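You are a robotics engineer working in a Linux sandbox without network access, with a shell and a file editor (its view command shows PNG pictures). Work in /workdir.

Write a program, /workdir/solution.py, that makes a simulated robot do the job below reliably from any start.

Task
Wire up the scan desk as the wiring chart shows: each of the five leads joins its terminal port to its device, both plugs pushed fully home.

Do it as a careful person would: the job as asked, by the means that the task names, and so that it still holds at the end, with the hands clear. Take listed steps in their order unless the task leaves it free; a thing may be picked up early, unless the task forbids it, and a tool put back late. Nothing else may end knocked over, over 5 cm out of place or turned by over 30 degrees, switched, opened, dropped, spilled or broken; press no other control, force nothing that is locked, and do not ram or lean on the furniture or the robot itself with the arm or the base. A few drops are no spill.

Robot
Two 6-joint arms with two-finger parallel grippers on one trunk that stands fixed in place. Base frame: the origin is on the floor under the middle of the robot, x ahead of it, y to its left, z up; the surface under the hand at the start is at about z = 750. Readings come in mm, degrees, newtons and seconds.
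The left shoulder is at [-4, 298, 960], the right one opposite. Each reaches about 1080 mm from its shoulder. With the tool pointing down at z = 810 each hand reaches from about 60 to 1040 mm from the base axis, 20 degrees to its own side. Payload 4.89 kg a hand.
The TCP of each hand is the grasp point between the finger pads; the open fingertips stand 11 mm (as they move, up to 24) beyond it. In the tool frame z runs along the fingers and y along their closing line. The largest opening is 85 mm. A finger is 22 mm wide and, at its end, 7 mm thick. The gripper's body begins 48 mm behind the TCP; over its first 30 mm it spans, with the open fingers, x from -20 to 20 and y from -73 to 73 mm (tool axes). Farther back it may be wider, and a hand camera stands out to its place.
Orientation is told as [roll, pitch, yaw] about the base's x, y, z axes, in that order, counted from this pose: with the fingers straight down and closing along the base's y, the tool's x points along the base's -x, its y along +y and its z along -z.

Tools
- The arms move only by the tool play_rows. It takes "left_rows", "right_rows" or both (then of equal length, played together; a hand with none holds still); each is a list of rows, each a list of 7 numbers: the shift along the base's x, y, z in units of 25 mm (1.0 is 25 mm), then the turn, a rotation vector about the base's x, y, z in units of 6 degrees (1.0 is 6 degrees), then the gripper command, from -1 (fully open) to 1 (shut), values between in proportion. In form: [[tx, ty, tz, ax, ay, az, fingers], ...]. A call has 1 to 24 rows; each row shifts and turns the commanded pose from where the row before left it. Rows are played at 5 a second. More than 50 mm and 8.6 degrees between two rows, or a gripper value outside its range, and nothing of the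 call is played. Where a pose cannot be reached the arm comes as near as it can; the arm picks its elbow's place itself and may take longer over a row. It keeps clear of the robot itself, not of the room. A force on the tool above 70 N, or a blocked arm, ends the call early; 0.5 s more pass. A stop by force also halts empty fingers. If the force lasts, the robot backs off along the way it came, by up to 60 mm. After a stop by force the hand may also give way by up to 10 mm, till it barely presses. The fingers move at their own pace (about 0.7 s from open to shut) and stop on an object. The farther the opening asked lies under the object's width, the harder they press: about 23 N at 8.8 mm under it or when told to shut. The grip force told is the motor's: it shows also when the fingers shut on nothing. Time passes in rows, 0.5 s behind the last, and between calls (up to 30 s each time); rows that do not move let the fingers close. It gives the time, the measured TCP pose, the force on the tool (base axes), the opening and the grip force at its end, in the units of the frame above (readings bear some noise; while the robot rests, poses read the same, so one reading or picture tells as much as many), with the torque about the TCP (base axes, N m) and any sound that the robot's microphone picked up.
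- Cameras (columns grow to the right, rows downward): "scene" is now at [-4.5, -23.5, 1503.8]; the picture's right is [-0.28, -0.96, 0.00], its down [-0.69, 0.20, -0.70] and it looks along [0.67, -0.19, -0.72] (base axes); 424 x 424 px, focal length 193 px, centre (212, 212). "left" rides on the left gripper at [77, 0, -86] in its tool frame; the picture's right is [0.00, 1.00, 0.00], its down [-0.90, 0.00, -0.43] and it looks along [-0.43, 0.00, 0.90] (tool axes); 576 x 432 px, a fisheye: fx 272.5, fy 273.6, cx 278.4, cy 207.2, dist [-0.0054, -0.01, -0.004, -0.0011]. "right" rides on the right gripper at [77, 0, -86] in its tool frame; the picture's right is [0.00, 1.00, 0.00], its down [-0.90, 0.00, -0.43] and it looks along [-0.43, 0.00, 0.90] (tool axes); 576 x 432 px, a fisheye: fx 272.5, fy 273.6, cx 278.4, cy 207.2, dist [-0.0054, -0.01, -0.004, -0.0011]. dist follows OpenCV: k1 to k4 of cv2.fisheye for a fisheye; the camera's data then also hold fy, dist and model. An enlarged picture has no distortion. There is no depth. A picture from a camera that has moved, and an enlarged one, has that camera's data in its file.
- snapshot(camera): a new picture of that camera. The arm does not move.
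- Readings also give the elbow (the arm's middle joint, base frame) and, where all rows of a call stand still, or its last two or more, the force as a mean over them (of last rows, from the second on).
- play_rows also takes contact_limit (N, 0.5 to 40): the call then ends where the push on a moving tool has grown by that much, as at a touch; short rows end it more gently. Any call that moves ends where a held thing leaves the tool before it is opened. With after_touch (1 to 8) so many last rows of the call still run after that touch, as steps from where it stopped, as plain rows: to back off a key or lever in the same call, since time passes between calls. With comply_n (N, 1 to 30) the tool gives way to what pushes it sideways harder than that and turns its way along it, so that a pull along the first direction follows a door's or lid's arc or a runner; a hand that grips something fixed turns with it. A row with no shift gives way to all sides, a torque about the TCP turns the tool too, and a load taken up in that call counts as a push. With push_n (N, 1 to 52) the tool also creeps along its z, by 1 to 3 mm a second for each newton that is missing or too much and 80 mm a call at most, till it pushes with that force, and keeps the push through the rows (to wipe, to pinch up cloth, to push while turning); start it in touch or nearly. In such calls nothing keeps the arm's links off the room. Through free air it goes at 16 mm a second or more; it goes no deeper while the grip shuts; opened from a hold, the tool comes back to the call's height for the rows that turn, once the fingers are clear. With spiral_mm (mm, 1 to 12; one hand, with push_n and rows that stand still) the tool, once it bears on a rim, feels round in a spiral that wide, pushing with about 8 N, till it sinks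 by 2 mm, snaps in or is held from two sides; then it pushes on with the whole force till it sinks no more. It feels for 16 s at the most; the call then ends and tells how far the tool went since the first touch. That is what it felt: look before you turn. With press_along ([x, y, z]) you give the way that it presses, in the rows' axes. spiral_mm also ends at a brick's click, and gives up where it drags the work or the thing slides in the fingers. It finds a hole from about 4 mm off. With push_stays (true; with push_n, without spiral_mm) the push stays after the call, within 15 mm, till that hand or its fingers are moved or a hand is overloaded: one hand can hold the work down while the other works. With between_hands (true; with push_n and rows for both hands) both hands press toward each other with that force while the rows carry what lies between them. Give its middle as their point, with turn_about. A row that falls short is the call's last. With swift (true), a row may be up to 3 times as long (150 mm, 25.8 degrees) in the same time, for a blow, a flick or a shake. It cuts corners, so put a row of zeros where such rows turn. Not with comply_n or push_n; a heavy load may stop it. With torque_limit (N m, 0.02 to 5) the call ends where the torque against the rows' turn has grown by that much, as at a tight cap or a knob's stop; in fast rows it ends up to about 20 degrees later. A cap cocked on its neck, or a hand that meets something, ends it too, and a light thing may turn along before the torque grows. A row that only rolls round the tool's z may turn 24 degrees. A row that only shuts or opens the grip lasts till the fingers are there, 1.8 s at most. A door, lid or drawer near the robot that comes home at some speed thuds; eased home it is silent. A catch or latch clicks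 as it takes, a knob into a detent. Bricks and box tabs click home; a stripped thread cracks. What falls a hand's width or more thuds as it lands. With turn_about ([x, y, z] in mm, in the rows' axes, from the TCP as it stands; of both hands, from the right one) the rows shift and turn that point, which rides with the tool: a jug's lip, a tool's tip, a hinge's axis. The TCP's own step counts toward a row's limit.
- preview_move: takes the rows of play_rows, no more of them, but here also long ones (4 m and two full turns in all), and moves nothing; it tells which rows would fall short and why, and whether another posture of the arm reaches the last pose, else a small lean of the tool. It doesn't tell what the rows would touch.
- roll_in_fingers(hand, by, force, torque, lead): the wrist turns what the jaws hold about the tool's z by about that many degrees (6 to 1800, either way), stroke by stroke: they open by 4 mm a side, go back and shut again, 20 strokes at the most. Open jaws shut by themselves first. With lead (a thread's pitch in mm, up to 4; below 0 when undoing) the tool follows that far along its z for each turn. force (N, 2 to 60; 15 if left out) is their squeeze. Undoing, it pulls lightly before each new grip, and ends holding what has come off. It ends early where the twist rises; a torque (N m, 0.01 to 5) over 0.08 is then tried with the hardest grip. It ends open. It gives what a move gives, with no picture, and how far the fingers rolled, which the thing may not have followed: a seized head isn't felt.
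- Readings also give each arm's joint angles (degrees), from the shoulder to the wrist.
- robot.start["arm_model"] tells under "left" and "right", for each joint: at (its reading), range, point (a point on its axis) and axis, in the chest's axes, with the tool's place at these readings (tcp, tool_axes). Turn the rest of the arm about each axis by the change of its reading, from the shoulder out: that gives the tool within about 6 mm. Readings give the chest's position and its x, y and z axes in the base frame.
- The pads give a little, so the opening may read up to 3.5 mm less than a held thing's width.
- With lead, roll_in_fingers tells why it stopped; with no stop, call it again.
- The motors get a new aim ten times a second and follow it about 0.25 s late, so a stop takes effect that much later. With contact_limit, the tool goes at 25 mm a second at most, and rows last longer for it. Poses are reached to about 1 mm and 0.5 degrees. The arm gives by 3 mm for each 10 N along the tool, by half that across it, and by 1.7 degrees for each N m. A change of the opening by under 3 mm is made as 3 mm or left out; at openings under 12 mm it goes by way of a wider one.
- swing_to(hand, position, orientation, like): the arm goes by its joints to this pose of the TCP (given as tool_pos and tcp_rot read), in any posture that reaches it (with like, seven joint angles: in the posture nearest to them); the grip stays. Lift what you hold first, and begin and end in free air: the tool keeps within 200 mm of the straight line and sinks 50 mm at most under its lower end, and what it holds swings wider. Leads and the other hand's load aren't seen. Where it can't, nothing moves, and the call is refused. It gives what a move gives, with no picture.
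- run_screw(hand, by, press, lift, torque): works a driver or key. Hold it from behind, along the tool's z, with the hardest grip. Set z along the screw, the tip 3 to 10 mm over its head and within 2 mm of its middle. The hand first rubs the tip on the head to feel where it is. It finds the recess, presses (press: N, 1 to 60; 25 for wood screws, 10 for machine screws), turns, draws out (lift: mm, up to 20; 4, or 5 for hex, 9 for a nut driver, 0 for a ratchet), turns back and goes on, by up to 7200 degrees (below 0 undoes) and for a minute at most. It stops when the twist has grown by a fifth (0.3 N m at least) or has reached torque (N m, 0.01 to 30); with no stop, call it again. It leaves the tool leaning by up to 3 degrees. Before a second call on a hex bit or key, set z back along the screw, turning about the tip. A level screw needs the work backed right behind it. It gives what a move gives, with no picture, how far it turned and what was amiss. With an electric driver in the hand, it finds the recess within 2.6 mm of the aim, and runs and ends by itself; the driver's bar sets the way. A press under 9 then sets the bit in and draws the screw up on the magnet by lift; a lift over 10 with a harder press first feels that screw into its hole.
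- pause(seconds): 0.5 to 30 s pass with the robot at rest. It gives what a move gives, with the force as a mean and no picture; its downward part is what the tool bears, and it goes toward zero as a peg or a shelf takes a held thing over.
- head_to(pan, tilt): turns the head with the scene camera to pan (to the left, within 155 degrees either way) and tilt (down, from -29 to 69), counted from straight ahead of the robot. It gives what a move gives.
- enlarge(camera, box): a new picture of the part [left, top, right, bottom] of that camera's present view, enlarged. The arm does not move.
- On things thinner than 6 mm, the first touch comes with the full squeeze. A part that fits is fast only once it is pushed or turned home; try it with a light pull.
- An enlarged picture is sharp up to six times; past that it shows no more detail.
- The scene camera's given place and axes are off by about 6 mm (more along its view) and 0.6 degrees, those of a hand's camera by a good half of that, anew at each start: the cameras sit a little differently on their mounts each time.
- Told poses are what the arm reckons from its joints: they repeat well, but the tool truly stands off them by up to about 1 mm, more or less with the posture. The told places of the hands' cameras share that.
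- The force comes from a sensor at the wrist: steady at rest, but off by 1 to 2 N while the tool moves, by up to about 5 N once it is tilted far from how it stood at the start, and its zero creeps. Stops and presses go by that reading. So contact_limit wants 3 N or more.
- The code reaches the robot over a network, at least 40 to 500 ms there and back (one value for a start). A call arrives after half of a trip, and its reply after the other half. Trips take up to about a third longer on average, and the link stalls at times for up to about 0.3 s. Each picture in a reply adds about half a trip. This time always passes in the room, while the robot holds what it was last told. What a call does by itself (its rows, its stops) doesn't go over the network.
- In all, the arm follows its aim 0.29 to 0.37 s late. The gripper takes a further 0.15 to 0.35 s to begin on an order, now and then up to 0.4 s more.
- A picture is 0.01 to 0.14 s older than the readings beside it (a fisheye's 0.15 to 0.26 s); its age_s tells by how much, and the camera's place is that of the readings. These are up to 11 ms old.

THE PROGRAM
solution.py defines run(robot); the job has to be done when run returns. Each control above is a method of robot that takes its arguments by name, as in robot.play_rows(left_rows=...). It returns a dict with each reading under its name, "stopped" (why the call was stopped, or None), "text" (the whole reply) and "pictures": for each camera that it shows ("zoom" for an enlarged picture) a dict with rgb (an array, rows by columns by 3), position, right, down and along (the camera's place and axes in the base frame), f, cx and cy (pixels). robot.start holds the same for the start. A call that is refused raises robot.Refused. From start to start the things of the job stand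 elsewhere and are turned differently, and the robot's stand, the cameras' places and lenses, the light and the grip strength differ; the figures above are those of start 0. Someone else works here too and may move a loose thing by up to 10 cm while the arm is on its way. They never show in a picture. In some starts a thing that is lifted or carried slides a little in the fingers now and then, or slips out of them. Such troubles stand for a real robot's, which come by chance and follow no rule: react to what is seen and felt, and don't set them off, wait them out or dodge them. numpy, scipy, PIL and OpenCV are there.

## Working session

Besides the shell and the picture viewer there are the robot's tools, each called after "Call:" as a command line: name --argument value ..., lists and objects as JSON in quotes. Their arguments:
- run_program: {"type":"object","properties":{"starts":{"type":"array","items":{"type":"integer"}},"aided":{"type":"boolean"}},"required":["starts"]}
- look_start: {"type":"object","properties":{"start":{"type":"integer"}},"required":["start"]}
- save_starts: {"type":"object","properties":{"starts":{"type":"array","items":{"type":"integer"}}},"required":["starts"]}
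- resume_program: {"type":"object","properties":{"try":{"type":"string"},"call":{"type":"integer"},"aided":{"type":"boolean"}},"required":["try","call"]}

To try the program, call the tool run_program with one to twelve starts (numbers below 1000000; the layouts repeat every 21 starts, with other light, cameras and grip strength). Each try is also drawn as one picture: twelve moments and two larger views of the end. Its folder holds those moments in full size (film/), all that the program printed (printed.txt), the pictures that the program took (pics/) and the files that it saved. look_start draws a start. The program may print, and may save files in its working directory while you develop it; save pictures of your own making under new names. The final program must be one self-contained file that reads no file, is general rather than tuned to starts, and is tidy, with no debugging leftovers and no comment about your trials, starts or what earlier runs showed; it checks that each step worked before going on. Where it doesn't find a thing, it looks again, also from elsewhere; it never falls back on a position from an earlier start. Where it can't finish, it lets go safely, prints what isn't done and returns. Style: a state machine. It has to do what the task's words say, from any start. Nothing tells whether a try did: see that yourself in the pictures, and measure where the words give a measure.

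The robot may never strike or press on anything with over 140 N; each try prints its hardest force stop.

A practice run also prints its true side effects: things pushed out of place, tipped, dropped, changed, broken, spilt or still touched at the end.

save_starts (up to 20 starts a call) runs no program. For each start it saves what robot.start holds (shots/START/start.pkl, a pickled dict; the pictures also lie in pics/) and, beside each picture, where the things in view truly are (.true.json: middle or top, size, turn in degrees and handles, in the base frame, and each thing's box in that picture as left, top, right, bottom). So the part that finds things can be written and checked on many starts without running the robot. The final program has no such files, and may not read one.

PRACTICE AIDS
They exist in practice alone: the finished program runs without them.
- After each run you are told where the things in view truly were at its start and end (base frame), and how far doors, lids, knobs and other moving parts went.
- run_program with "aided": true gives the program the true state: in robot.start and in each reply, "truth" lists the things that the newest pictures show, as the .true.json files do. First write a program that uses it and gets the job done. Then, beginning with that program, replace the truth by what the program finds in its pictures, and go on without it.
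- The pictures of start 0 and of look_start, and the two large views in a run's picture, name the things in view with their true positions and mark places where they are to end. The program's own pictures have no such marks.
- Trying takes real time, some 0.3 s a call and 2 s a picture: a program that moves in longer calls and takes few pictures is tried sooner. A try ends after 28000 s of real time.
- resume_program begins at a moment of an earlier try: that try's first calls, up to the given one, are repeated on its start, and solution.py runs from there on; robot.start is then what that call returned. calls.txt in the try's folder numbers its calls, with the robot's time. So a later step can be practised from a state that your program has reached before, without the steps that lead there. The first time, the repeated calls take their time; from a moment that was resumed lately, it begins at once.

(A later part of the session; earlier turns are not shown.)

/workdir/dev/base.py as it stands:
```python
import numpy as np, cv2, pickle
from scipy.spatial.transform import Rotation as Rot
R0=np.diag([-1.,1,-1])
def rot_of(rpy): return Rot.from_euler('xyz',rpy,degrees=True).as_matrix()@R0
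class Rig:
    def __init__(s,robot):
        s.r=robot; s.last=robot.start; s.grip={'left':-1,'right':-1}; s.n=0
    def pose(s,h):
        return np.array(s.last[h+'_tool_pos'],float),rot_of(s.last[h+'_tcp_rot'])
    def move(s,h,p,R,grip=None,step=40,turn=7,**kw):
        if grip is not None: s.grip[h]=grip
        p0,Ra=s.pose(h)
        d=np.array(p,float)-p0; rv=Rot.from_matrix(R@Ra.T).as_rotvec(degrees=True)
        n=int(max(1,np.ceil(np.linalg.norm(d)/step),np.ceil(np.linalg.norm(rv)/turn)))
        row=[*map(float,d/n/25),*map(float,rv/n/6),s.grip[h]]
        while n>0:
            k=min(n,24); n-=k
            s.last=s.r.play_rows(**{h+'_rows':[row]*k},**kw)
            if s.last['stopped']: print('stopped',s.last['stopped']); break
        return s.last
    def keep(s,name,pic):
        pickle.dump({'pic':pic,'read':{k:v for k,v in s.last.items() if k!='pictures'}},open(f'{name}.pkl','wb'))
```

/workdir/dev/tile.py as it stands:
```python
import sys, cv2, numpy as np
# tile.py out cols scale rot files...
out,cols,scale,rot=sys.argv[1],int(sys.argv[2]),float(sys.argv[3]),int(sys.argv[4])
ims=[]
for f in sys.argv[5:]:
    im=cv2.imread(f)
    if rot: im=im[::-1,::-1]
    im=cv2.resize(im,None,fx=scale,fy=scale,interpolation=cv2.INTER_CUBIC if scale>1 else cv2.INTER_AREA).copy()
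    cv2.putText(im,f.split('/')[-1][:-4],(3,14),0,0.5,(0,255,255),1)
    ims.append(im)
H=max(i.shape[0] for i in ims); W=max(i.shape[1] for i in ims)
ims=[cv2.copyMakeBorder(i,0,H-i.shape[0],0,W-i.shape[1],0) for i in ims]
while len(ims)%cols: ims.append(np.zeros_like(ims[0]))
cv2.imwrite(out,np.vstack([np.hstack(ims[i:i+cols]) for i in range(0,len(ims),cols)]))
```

View /workdir/view/a.png

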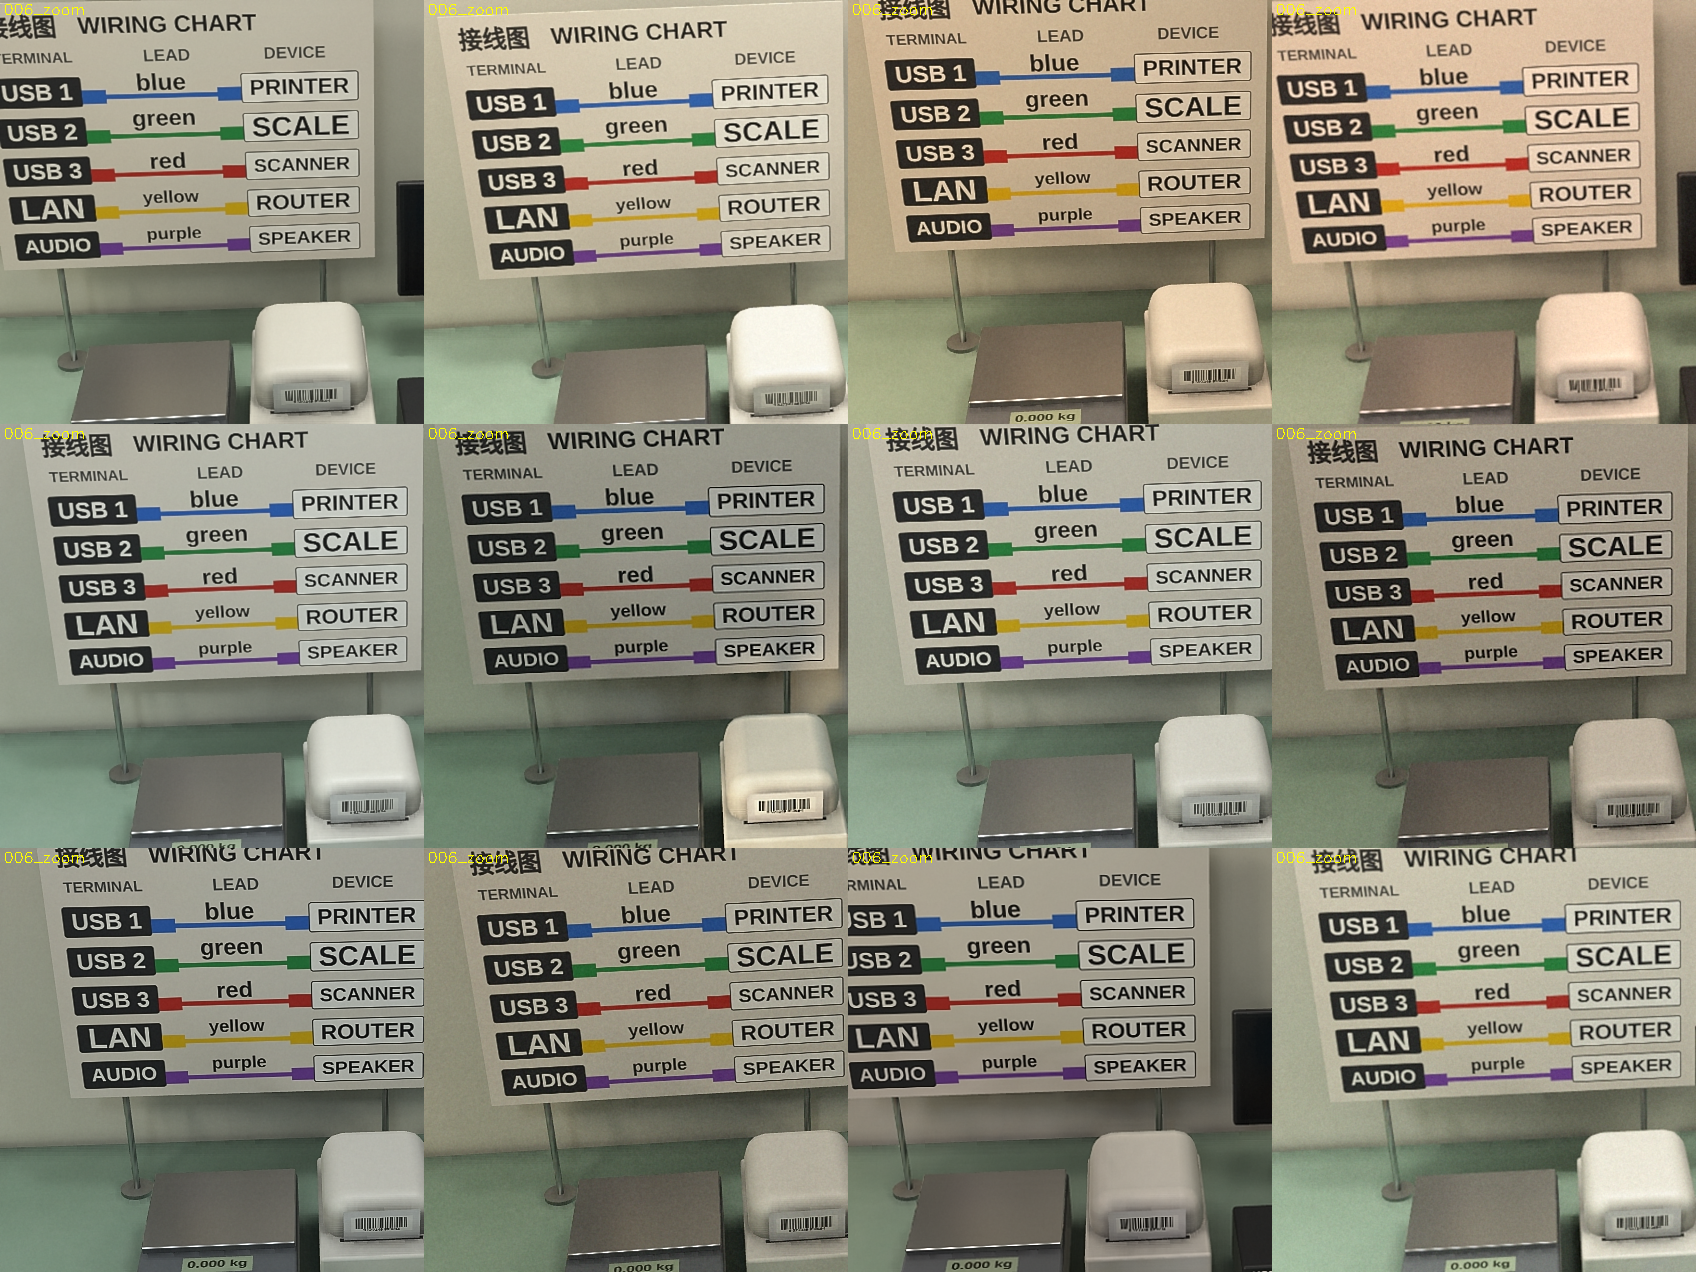

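View /workdir/view/b.png

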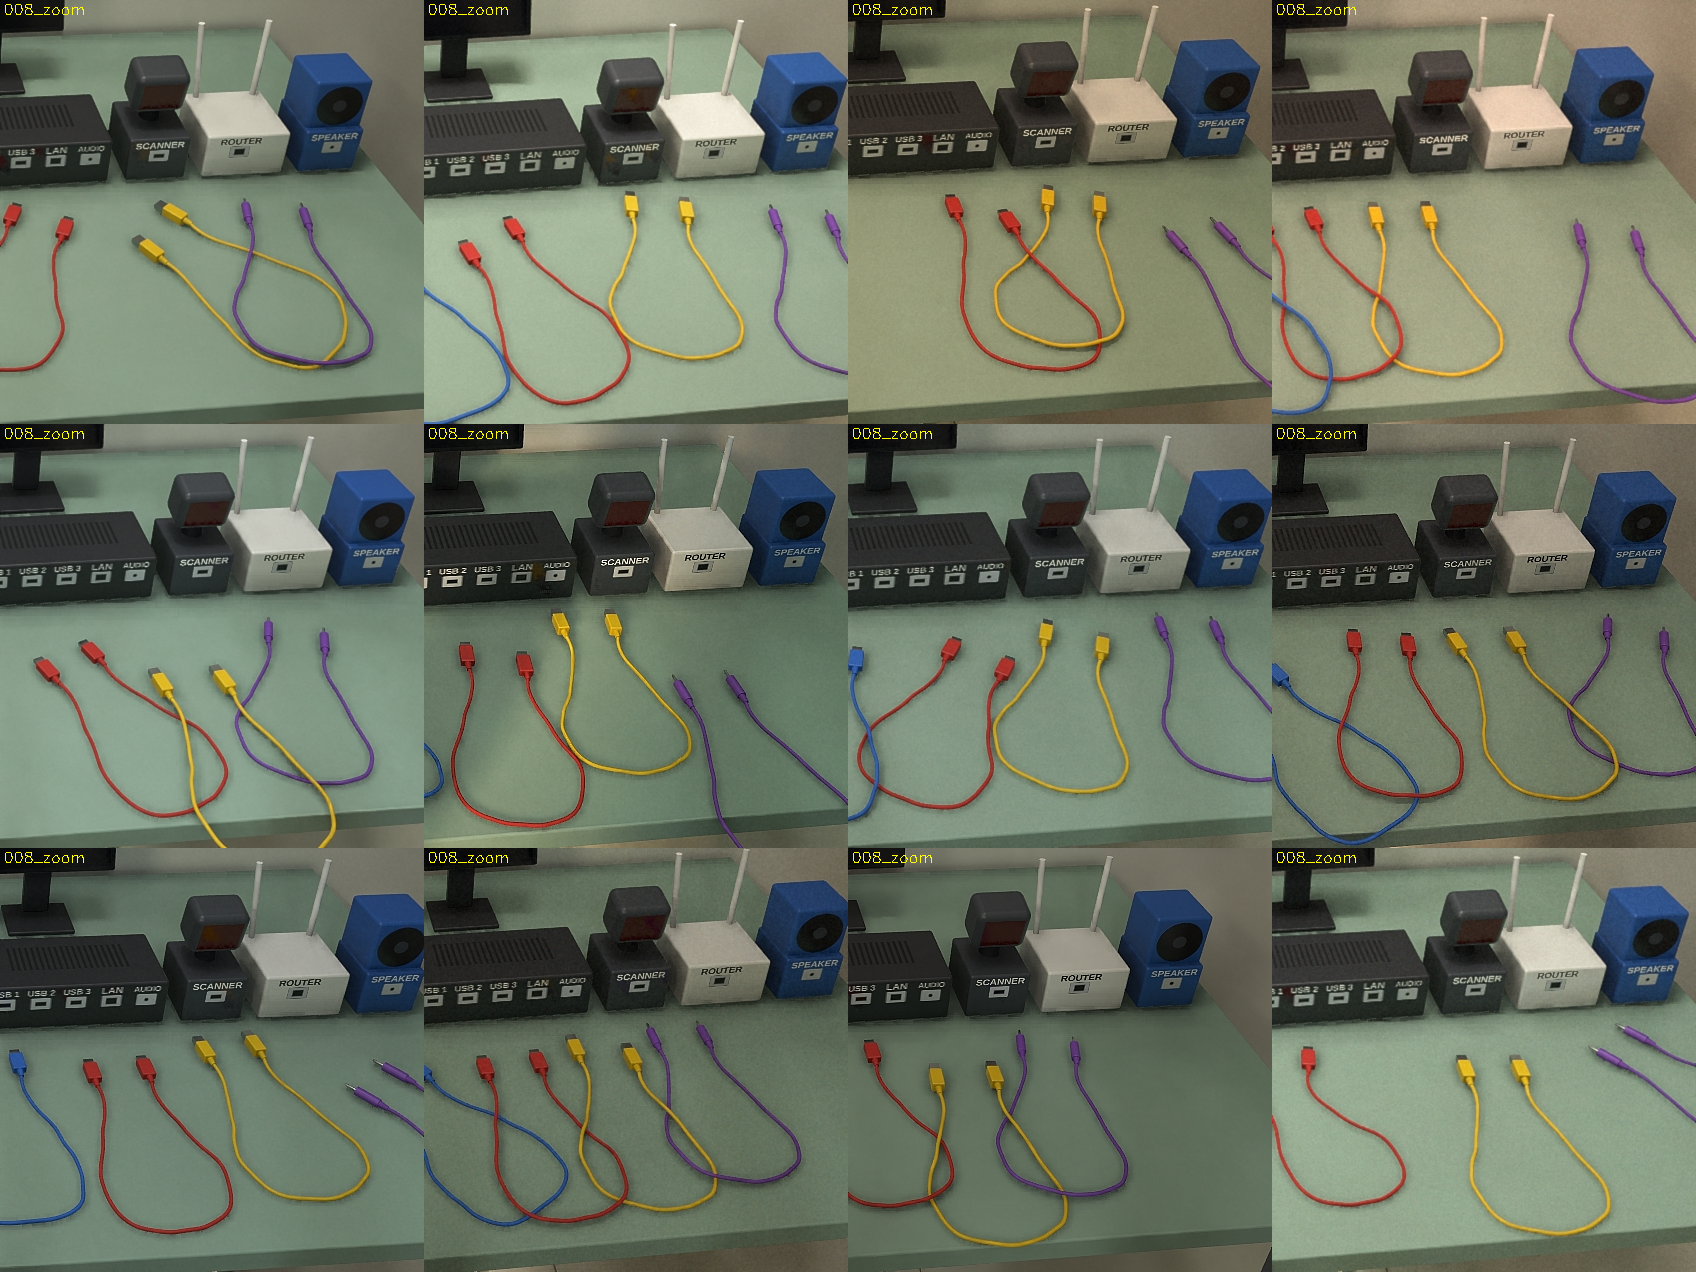

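```bash
cd /workdir; cat >> dev/base.py <<'E'
def project(p,X):
    v=np.asarray(X,float)-p['position']
    x,y,z=v@p['right'],v@p['down'],v@p['along']
    if p.get('model')=='fisheye':
        r=np.hypot(x,y)+1e-9; t=np.arctan2(r,z); k=p['dist']
        td=t*(1+k[0]*t**2+k[1]*t**4+k[2]*t**6+k[3]*t**8)
        return np.stack([p['cx']+p['f']*td*x/r,p['cy']+p['fy']*td*y/r],-1)
    return np.stack([p['cx']+p['f']*x/z,p['cy']+p.get('fy',p['f'])*y/z],-1)
def ray(p,uv):
    uv=np.asarray(uv,float)
    x=(uv[...,0]-p['cx'])/p['f']; y=(uv[...,1]-p['cy'])/p.get('fy',p['f'])
    if p.get('model')=='fisheye':
        td=np.hypot(x,y)+1e-9; t=td.copy(); k=p['dist']
        for _ in range(8): t=td/(1+k[0]*t**2+k[1]*t**4+k[2]*t**6+k[3]*t**8)
        x,y,z=np.sin(t)*x/td,np.sin(t)*y/td,np.cos(t)
    else: z=np.ones_like(x)
    d=x[...,None]*p['right']+y[...,None]*p['down']+z[...,None]*p['along']
    return d/np.linalg.norm(d,axis=-1,keepdims=True)
def zoom(robot,cam,p,X,half):
    u,v=project(p,X); H,W=p['rgb'].shape[:2]
    u=np.clip(u,half,W-half); v=np.clip(v,half,H-half)
    return robot.enlarge(camera=cam,box=[int(u-half),int(v-half),int(u-half)+2*half,int(v-half)+2*half])['pictures']['zoom']
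E
cat > dev/load.py <<'E'
import json, cv2, numpy as np
def load(f):
    f=f[:-4] if f.endswith('.png') else f
    p=json.load(open(f+'.json'))
    for k in ('position','right','down','along','dist'):
        if k in p: p[k]=np.array(p[k],float)
    p['rgb']=cv2.imread(f+'.png')[:,:,::-1].copy()
    return p
E
python3 - <<'E'
import sys; sys.path.insert(0,'/workdir/dev')
from base import *; from load import *
P='/workdir/runs/004_start0/pics/'
def tri(obs):
    A=np.zeros((3,3));b=np.zeros(3)
    for f,uv in obs:
        p=load(P+f); d=ray(p,[575-uv[0],431-uv[1]]); M=np.eye(3)-np.outer(d,d); A+=M; b+=M@p['position']
    return np.linalg.solve(A,b).round(1)
print('usb1',tri([('014_right',(1383-1152,198)),('010_right',(115,777-576))]))
print('usb3',tri([('014_right',(1484-1152,198)),('010_right',(189,775-576))]))
print('audio',tri([('014_right',(1576-1152,200)),('010_right',(286,773-576)),('007_right',(738-576,775-576))]))
print('scanner',tri([('010_right',(385,773-576)),('007_right',(828-576,773-576))]))
print('router',tri([('010_right',(477,776-576)),('007_right',(947-576,773-576))]))
print('speaker',tri([('010_right',(543,780-576)),('007_right',(1058-576,778-576))]))
print('printer',tri([('023_left',(288,193)),('019_left',(1000-576,194))]))
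print('scale',tri([('023_left',(142,196)),('019_left',(846-576,190))]))
E
```

```text
usb1 [ 914.  -139.6  788.8]
usb3 [ 912.  -230.1  788.8]
audio [ 913.5 -320.1  788.4]
scanner [ 913.5 -410.2  788.5]
router [ 913.4 -517.6  788.7]
speaker [ 920.7 -653.4  785.5]
printer [915.9 -22.3 791.3]
scale [915.6 123.3 792.8]
```

```bash
cd /workdir; cat dev/base.py > solution.py; cat >> solution.py <<'E'
def run(robot):
    g=Rig(robot)
    r=g.move('left',[500,300,1100],rot_of([0,0,0]))
    for y,targets in ((-185,[-140,-230]),(-290,[-230,-275,-320]),(-460,[-410,-518]),(-600,[-518,-640])):
        r=g.move('right',[860,y,845],rot_of([0,-45,0]))
        p=robot.snapshot(camera='right')['pictures']['right']
        for t in targets: zoom(robot,'right',p,[914,t,789],40)
    # plugs from above
    for X in ([828,-574,755],[845,-412,756],[830,-271,755]):
        r=g.move('right',np.array(X)+[20,0,50],rot_of([0,0,0]))
        p=robot.snapshot(camera='right')['pictures']['right']
        zoom(robot,'right',p,X,60)
    r=g.move('right',[750,-250,900],rot_of([0,0,0]),grip=0.6)
    r=g.move('left',[700,30,900],rot_of([0,-60,-90]))
    print(r['text'])
    p=robot.snapshot(camera='left')['pictures']['left']
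    zoom(robot,'left',p,[720,-250,960],90)
    zoom(robot,'left',p,[750,-250,900],40)
    r=g.move('right',[750,-250,900],rot_of([0,0,-90]),grip=0.6)
    p=robot.snapshot(camera='left')['pictures']['left']
    zoom(robot,'left',p,[750,-250,960],90)
    zoom(robot,'left',p,[750,-250,900],40)
    print(r['right_width'])
E
```

```text
(no output)
```

Call:
run_program --starts '[0]' --aided true

```text
start 0: the program ran to its end; ended at 35 s after 36 calls; force stops 0; side effects: none; picture: runs/006_start0/film.png
truly, at the start (base frame, mm): green lead middle [646.0, -17.0, 752.0]; green plug middle [785.0, 14.0, 755.0], turned -91.0 degrees; green plug middle [784.0, -52.0, 755.0], turned -91.0 degrees; blue lead middle [724.0, -22.0, 756.0]; blue plug middle [869.0, -18.0, 755.0], turned -102.0 degrees; blue plug middle [856.0, -83.0, 755.0], turned -102.0 degrees; red lead middle [721.0, -179.0, 752.0]; red plug middle [860.0, -212.0, 755.0], turned -117.0 degrees; red plug middle [830.0, -271.0, 755.0], turned -117.0 degrees; yellow lead middle [704.0, -471.0, 752.0]; yellow plug middle [786.0, -364.0, 756.0], turned -60.0 degrees; yellow plug middle [845.0, -412.0, 756.0], turned -52.0 degrees; purple lead middle [699.0, -504.0, 754.0]; purple plug middle [844.0, -505.0, 756.0], turned -105.0 degrees; purple plug middle [828.0, -574.0, 755.0], turned -103.0 degrees
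truly, at the end (base frame, mm): green lead middle [646.0, -17.0, 752.0]; green plug middle [785.0, 14.0, 755.0], turned -91.0 degrees; green plug middle [784.0, -52.0, 755.0], turned -91.0 degrees; blue lead middle [724.0, -22.0, 756.0]; blue plug middle [869.0, -18.0, 755.0], turned -102.0 degrees; blue plug middle [856.0, -83.0, 755.0], turned -102.0 degrees; red lead middle [721.0, -179.0, 752.0]; red plug middle [860.0, -212.0, 755.0], turned -117.0 degrees; red plug middle [830.0, -271.0, 755.0], turned -117.0 degrees; yellow lead middle [704.0, -471.0, 752.0]; yellow plug middle [786.0, -364.0, 756.0], turned -60.0 degrees; yellow plug middle [845.0, -412.0, 756.0], turned -52.0 degrees; purple lead middle [699.0, -504.0, 754.0]; purple plug middle [844.0, -505.0, 756.0], turned -105.0 degrees; purple plug middle [828.0, -574.0, 755.0], turned -103.0 degrees
time: 29.5
left_tool_pos: [701.3, 29.8, 900.8]
left_tcp_rot: [-0.2, -59.9, -89.8]
left_wrist_force: [0.3, 0.4, 0.4]
left_torque: [0.05, -0.05, -0.03]
left_width: 85.3
left_grip_force: 0.1
left_joint angles: [4.1, 40.2, 0.0, 94.4, 141.6, 30.3, -81.7]
left_elbow: [333.0, 392.9, 1285.0]
right_tool_pos: [750.2, -250.4, 899.9]
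right_tcp_rot: [0.1, -0.6, -0.1]
right_wrist_force: [-0.3, -1.0, 0.0]
right_torque: [0.15, -0.05, 0.0]
right_width: 16.9
right_grip_force: 0.1
right_joint angles: [2.9, 34.7, 0.0, 80.8, 116.0, 89.9, 3.0]
right_elbow: [301.2, -400.9, 1310.2]
left joints allow a turn about the tool's z of: [90.0, -250.0]
chest position: [0.1, 0.2, 960.1]
chest axes: [[1.0, -0.0001, -0.0001], [0.0001, 1.0, 0.0], [0.0001, 0.0, 1.0]]
head pan, tilt: [-16.1, 45.7]
16.9
```

```bash
cd /workdir; P=$(ls -d runs/*_start0 | tail -1)/pics; echo $P; Z=($(ls $P/*zoom.png)); python3 dev/tile.py view/a.png 4 0.75 1 ${Z[@]:0:12};  python3 dev/tile.py view/b.png 2 1 1 ${Z[@]:12:4}
```

```text
runs/006_start0/pics
```

View /workdir/view/a.png

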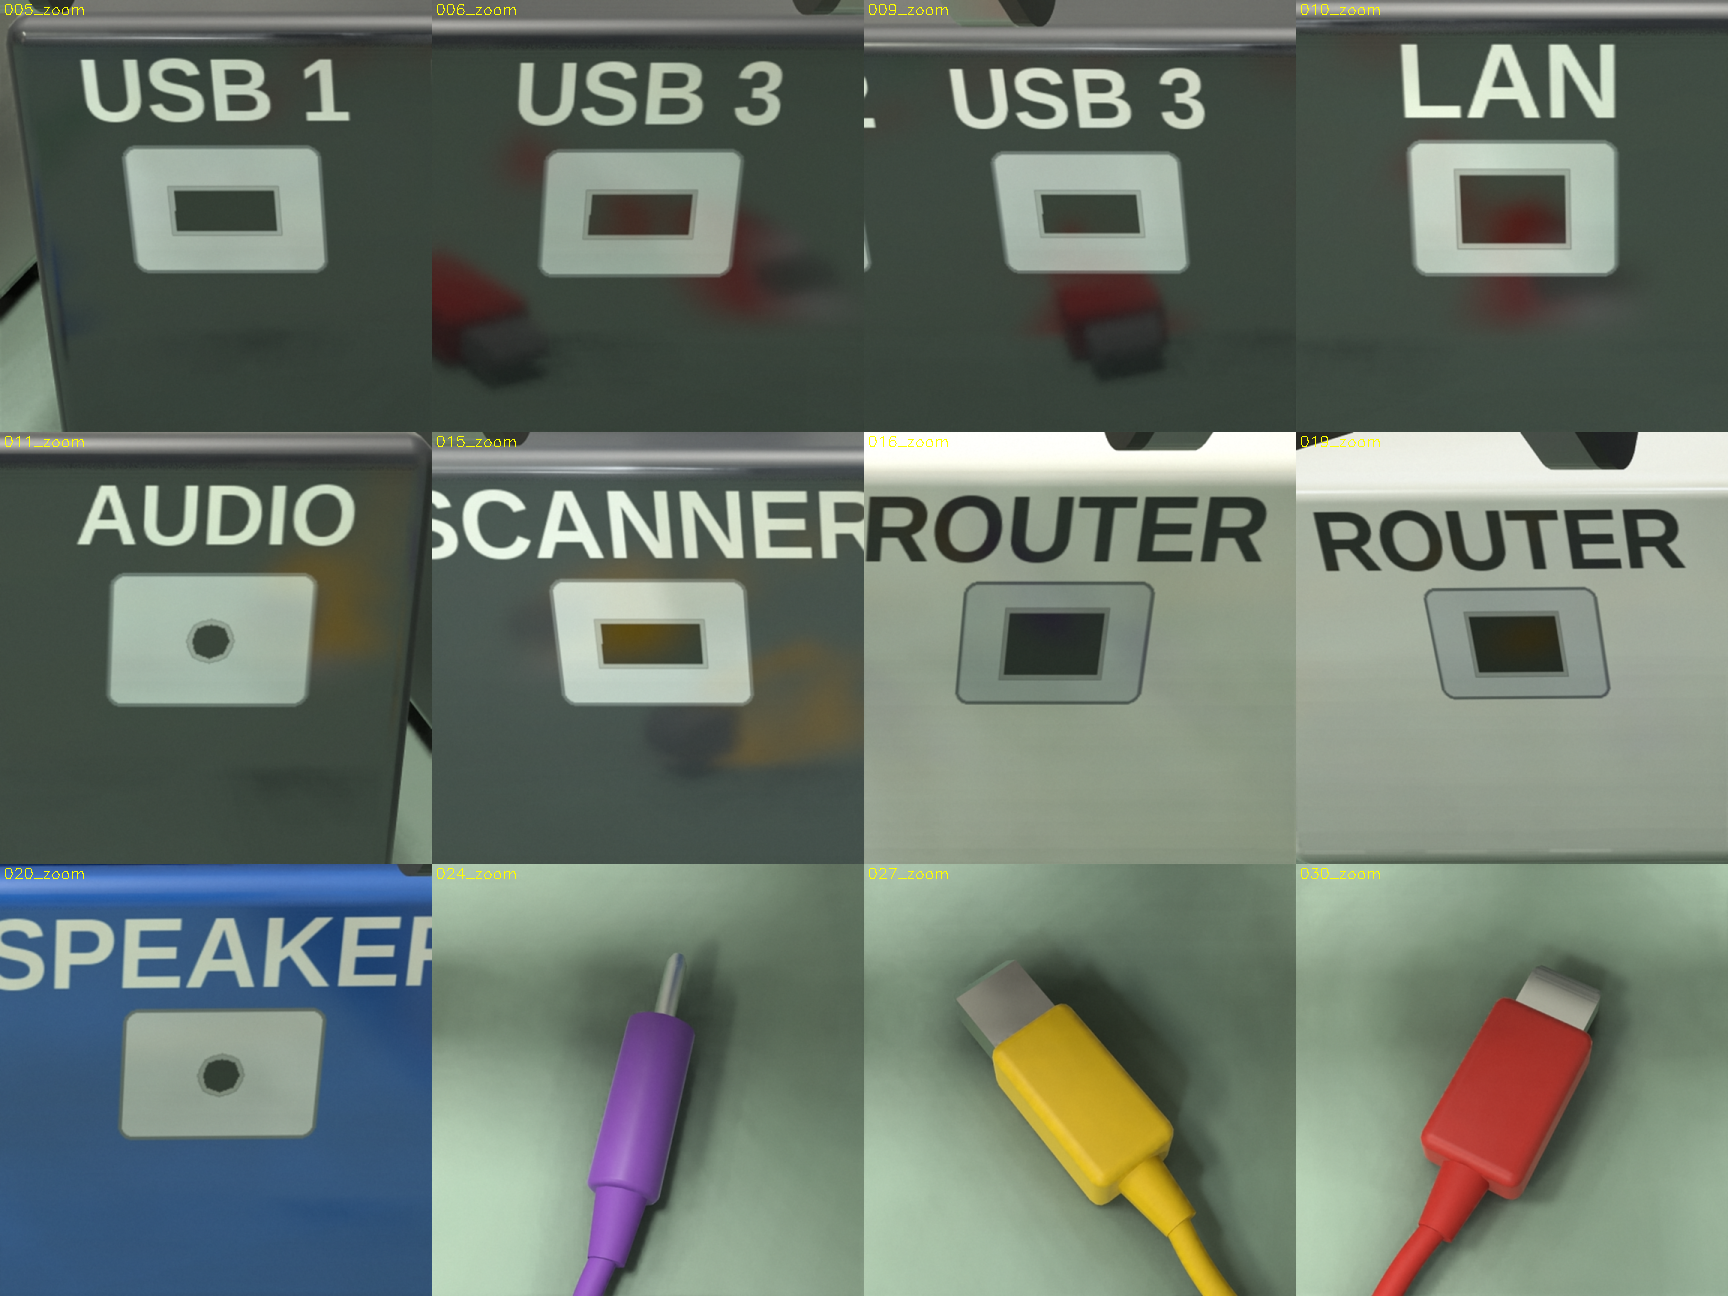

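View /workdir/view/b.png

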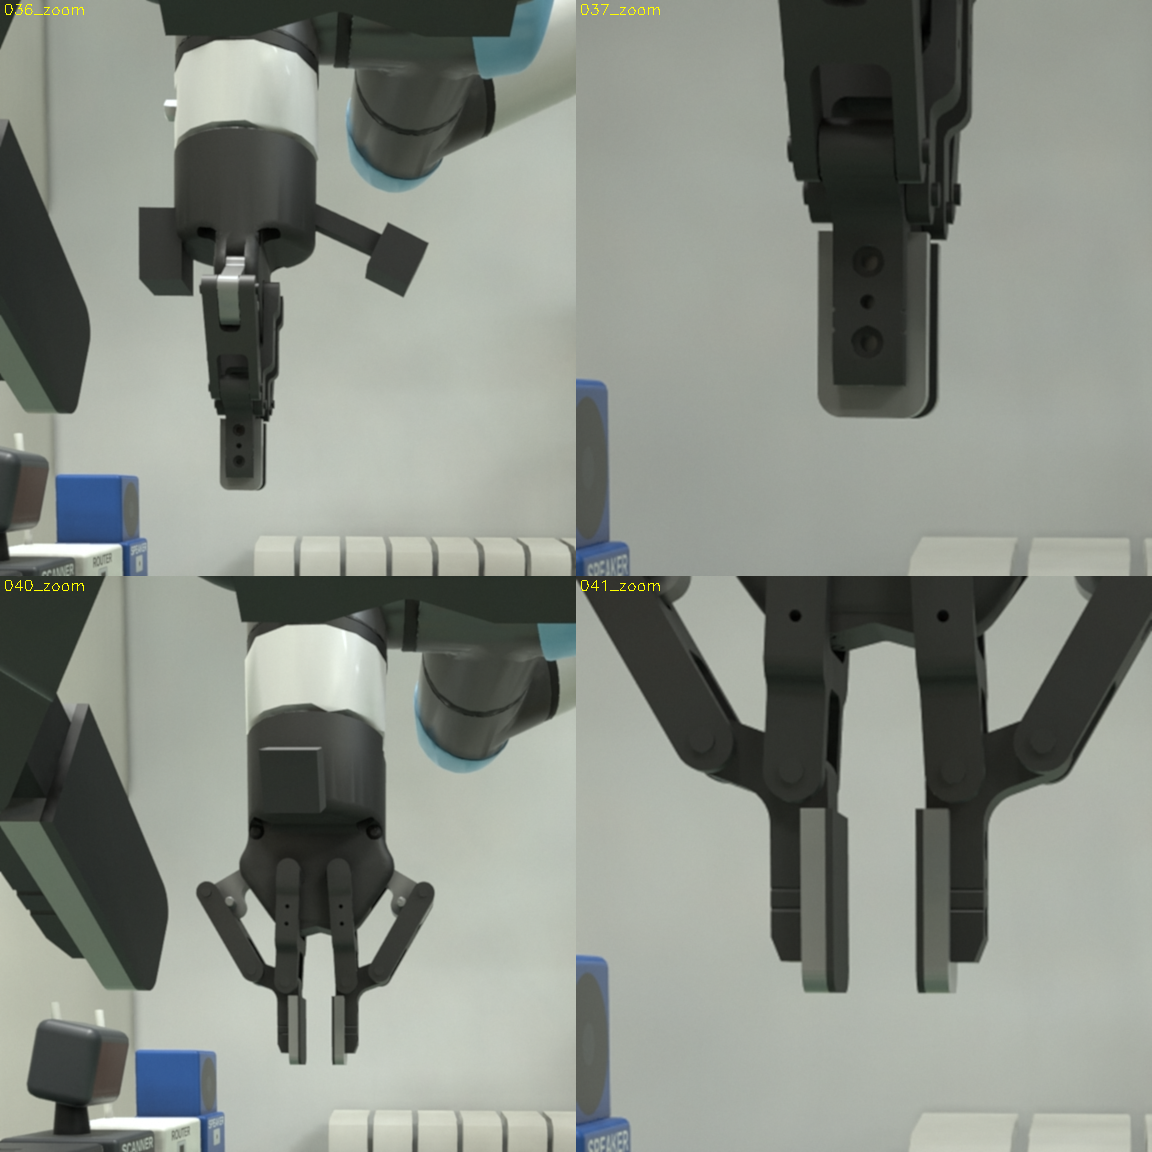

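```bash
cd /workdir; cat >> dev/base.py <<'E'
def rectify(p,origin,eu,ev,nu,nv,res):
    a=(np.arange(nu)-(nu-1)/2)*res; b=(np.arange(nv)-(nv-1)/2)*res
    X=np.asarray(origin,float)+a[None,:,None]*np.asarray(eu,float)+b[:,None,None]*np.asarray(ev,float)
    uv=project(p,X).astype(np.float32)
    return cv2.remap(p['rgb'],uv[...,0],uv[...,1],cv2.INTER_LINEAR)
E
cat > dev/m1.py <<'E'
import sys; sys.path.insert(0,'/workdir/dev')
from base import *; from load import *
P='/workdir/runs/006_start0/pics/'
def grid(im,res,step=5):
    im=im.copy(); H,W=im.shape[:2]
    for k in range(-40,41):
        x=int(round((W-1)/2+k*step/res)); y=int(round((H-1)/2+k*step/res))
        c=(255,255,0) if k==0 else (0,255,255)
        if 0<=x<W: im[::4,x]=c
        if 0<=y<H: im[y,::4]=c
    return im
def hole(f):
    p=load(P+f); g=p['rgb'].astype(float).mean(2)
    m=(g<(g[288-10:288+10,:].min()+g[288,150:420].max())/2).astype(np.uint8)
    n,l,st,c=cv2.connectedComponentsWithStats(m)
    k=min([i for i in range(1,n) if 500<st[i,4]<20000],key=lambda i:np.hypot(*(c[i]-288)))
    return p,c[k]
def tri(fs):
    A=np.zeros((3,3));b=np.zeros(3)
    for f in fs:
        p,c=hole(f); d=ray(p,c); M=np.eye(3)-np.outer(d,d); A+=M; b+=M@p['position']
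    return np.linalg.solve(A,b).round(2)
print(tri(['006_zoom','009_zoom']),tri(['016_zoom','019_zoom']))
ims=[]
for f in ('005_zoom','010_zoom','011_zoom'):
    p,c=hole(f); d=ray(p,c); X=p['position']+d*(914-p['position'][0])/d[0]; print(f,X)
    ims.append(grid(rectify(p,X,[0,-1,0],[0,0,-1],500,400,0.08),0.08))
a=np.hstack(ims)
ims=[]
for f,X,yaw in (('024_zoom',[828,-574,755.5],-13),('027_zoom',[845,-412,762],38),('030_zoom',[830,-271,759],-27)):
    p=load(P+f); t=np.radians(yaw); e=np.array([np.cos(t),np.sin(t),0]); n=np.array([np.sin(t),-np.cos(t),0])
    ims.append(grid(rectify(p,X,n,-e,500,700,0.1),0.1))
cv2.imwrite('/workdir/view/a.png',np.vstack([a,np.hstack(ims)])[:,:,::-1])
p=load(P+'036_zoom'); a=grid(rectify(p,[750,-250,970],[-1,0,0],[0,0,-1],700,700,0.33),0.33,10)
p=load(P+'037_zoom'); b=grid(rectify(p,[750,-241,900],[-1,0,0],[0,0,-1],400,700,0.1),0.1,5)
p=load(P+'041_zoom'); c=grid(rectify(p,[750,-239,900],[-1,0,0],[0,0,-1],700,700,0.1),0.1,5)
cv2.imwrite('/workdir/view/b.png',np.hstack([a,b,c])[:,:,::-1])
E
python3 dev/m1.py
```

```text
[ 913.03 -230.24  789.36] [ 912.3  -517.48  789.78]
005_zoom [ 914.         -139.94502925  788.95725874]
010_zoom [ 914.         -275.12884561  789.08353205]
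011_zoom [ 914.         -320.31393963  789.08416588]
```

View /workdir/view/a.png

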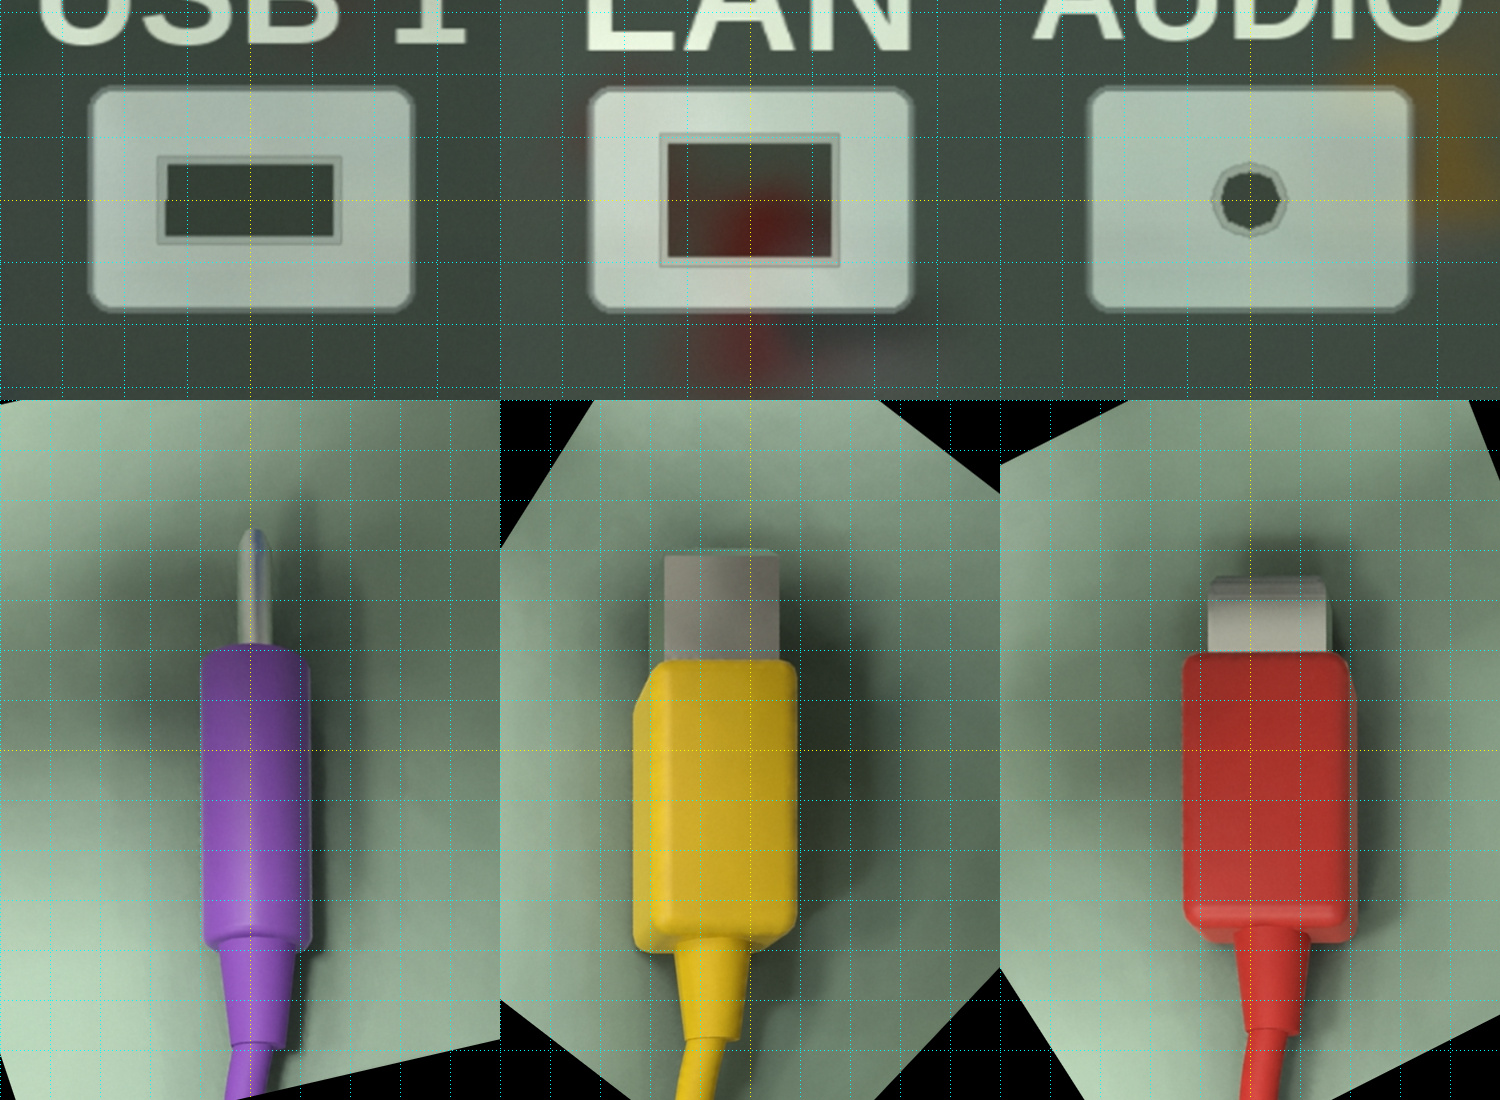

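View /workdir/view/b.png

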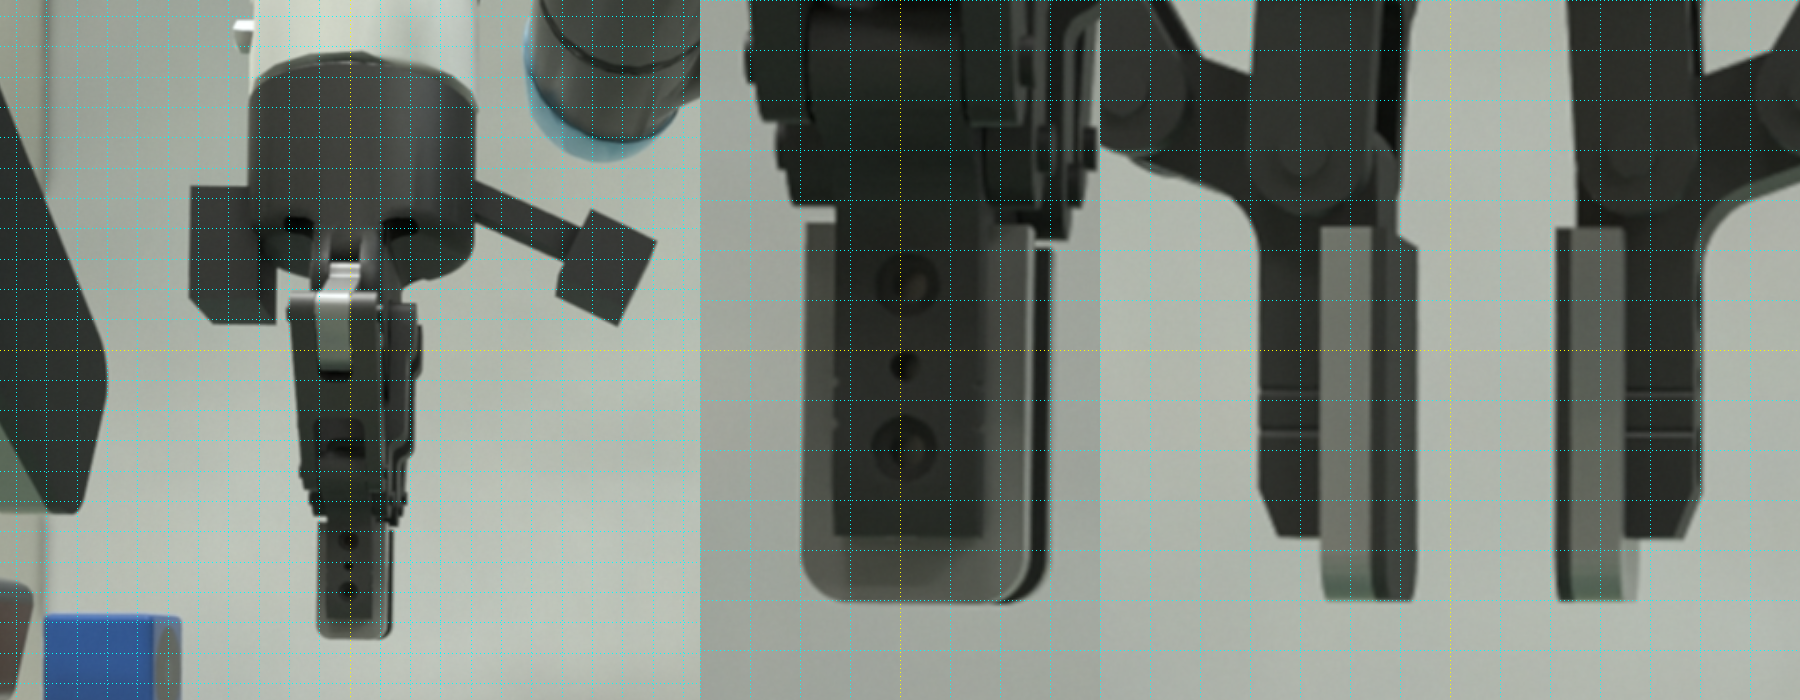

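```bash
cd /workdir; cat >> dev/base.py <<'E'
def brief(r,h):
    return f"t={r['time']} p={r[h+'_tool_pos']} r={r[h+'_tcp_rot']} F={r[h+'_wrist_force']} T={r[h+'_torque']} w={r[h+'_width']} g={r[h+'_grip_force']} {r['stopped'] or ''} {r.get('sound','')}"
def extra(r):
    return [l for l in r['text'].split('\n') if not l.startswith(('time','left_','right_','chest','head','left joints','right joints'))]
def gw(w): return float(np.clip(1-2*w/85,-1,1))
def plugs(r,col=None):
    return [(t['name'][:3],t['centre'],t['yaw']+90,t['tilt'],t['size']) for t in r['truth'] if 'size' in t and (col is None or t['name'].startswith(col))]
E
cat dev/base.py > solution.py; cat >> solution.py <<'E'
TH=20
def run(robot):
    g=Rig(robot); h='right'
    def rows(rs,**kw):
        g.last=robot.play_rows(**{h+'_rows':[[r[0]/25,r[1]/25,r[2]/25,0,0,0,g.grip[h]] for r in rs]},**kw); print(brief(g.last,h),extra(g.last)); return g.last
    def look(X,half=40):
        r=robot.snapshot(camera=h); p=r['pictures'][h]; zoom(robot,h,p,X,half); print(plugs(r,'red'))
    g.move('left',[500,300,1100],rot_of([0,0,0]))
    for c,hd,S in (([860,-212],-27,[913,-230.2,789.6]),(None,None,[913,-410.2,789.6])):
        if c is None:
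            g.move(h,[780,-280,900],rot_of([0,0,0]),grip=-1)
            r=robot.snapshot(camera=h); pl=[x for x in plugs(r,'red') if x[1][2]<770][0]; print(plugs(r)); c=pl[1][:2]; hd=pl[2]
        e=np.array([np.cos(np.radians(hd)),np.sin(np.radians(hd)),0])
        P=np.array([*c,777.3])+e*(14.5-22.2)
        R=rot_of([0,-TH,hd])
        g.move(h,P+[0,0,40],R,grip=gw(32)); print(brief(g.last,h))
        rows([[0,0,0]]); rows([[0,0,0]])
        g.move(h,P+[0,0,5],R);  print(brief(g.last,h))
        rows([[0,0,0]]); look([*c,755],60)
        rows([[0,0,-2]]*4,contact_limit=5)
        rows([[0,0,0]]*2)
        rows([[0,0,777.3-g.last[h+'_tool_pos'][2]]])
        g.grip[h]=1; rows([[0,0,0]]*2); rows([[0,0,0]]*2); look([*c,755],50)
        p0=np.array(g.last[h+'_tool_pos'])
        g.move(h,p0+[-10,0,34],R)
        R=rot_of([0,-TH,0])
        Q=np.array(S)+[-22.2-9,0,p0[2]-755]
        g.move(h,Q+[-15,0,0],R,step=20); rows([[0,0,0]]*2)
        g.move(h,Q+[-3,0,0],R,step=20); rows([[0,0,0]]*2); print('aim',Q); look(np.array(S)+[-15,0,0],50)
        for i in range(20):
            r=rows([[1,0,0],[0,0,0],[0,0,0]])
            if r[h+'_wrist_force'][0]<-30 or r[h+'_wrist_force'][0]>30: break
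        look(np.array(S)+[-15,0,0],50)
        rows([[-1,0,0]]*3)
        g.grip[h]=gw(30); rows([[0,0,0]]*2); look(np.array(S)+[-15,0,0],50)
        p0=np.array(g.last[h+'_tool_pos'])
        g.move(h,p0+[-20,0,50],R)
        robot.enlarge(camera='scene',box=[150,150,290,290])
E
```

```text
(no output)
```

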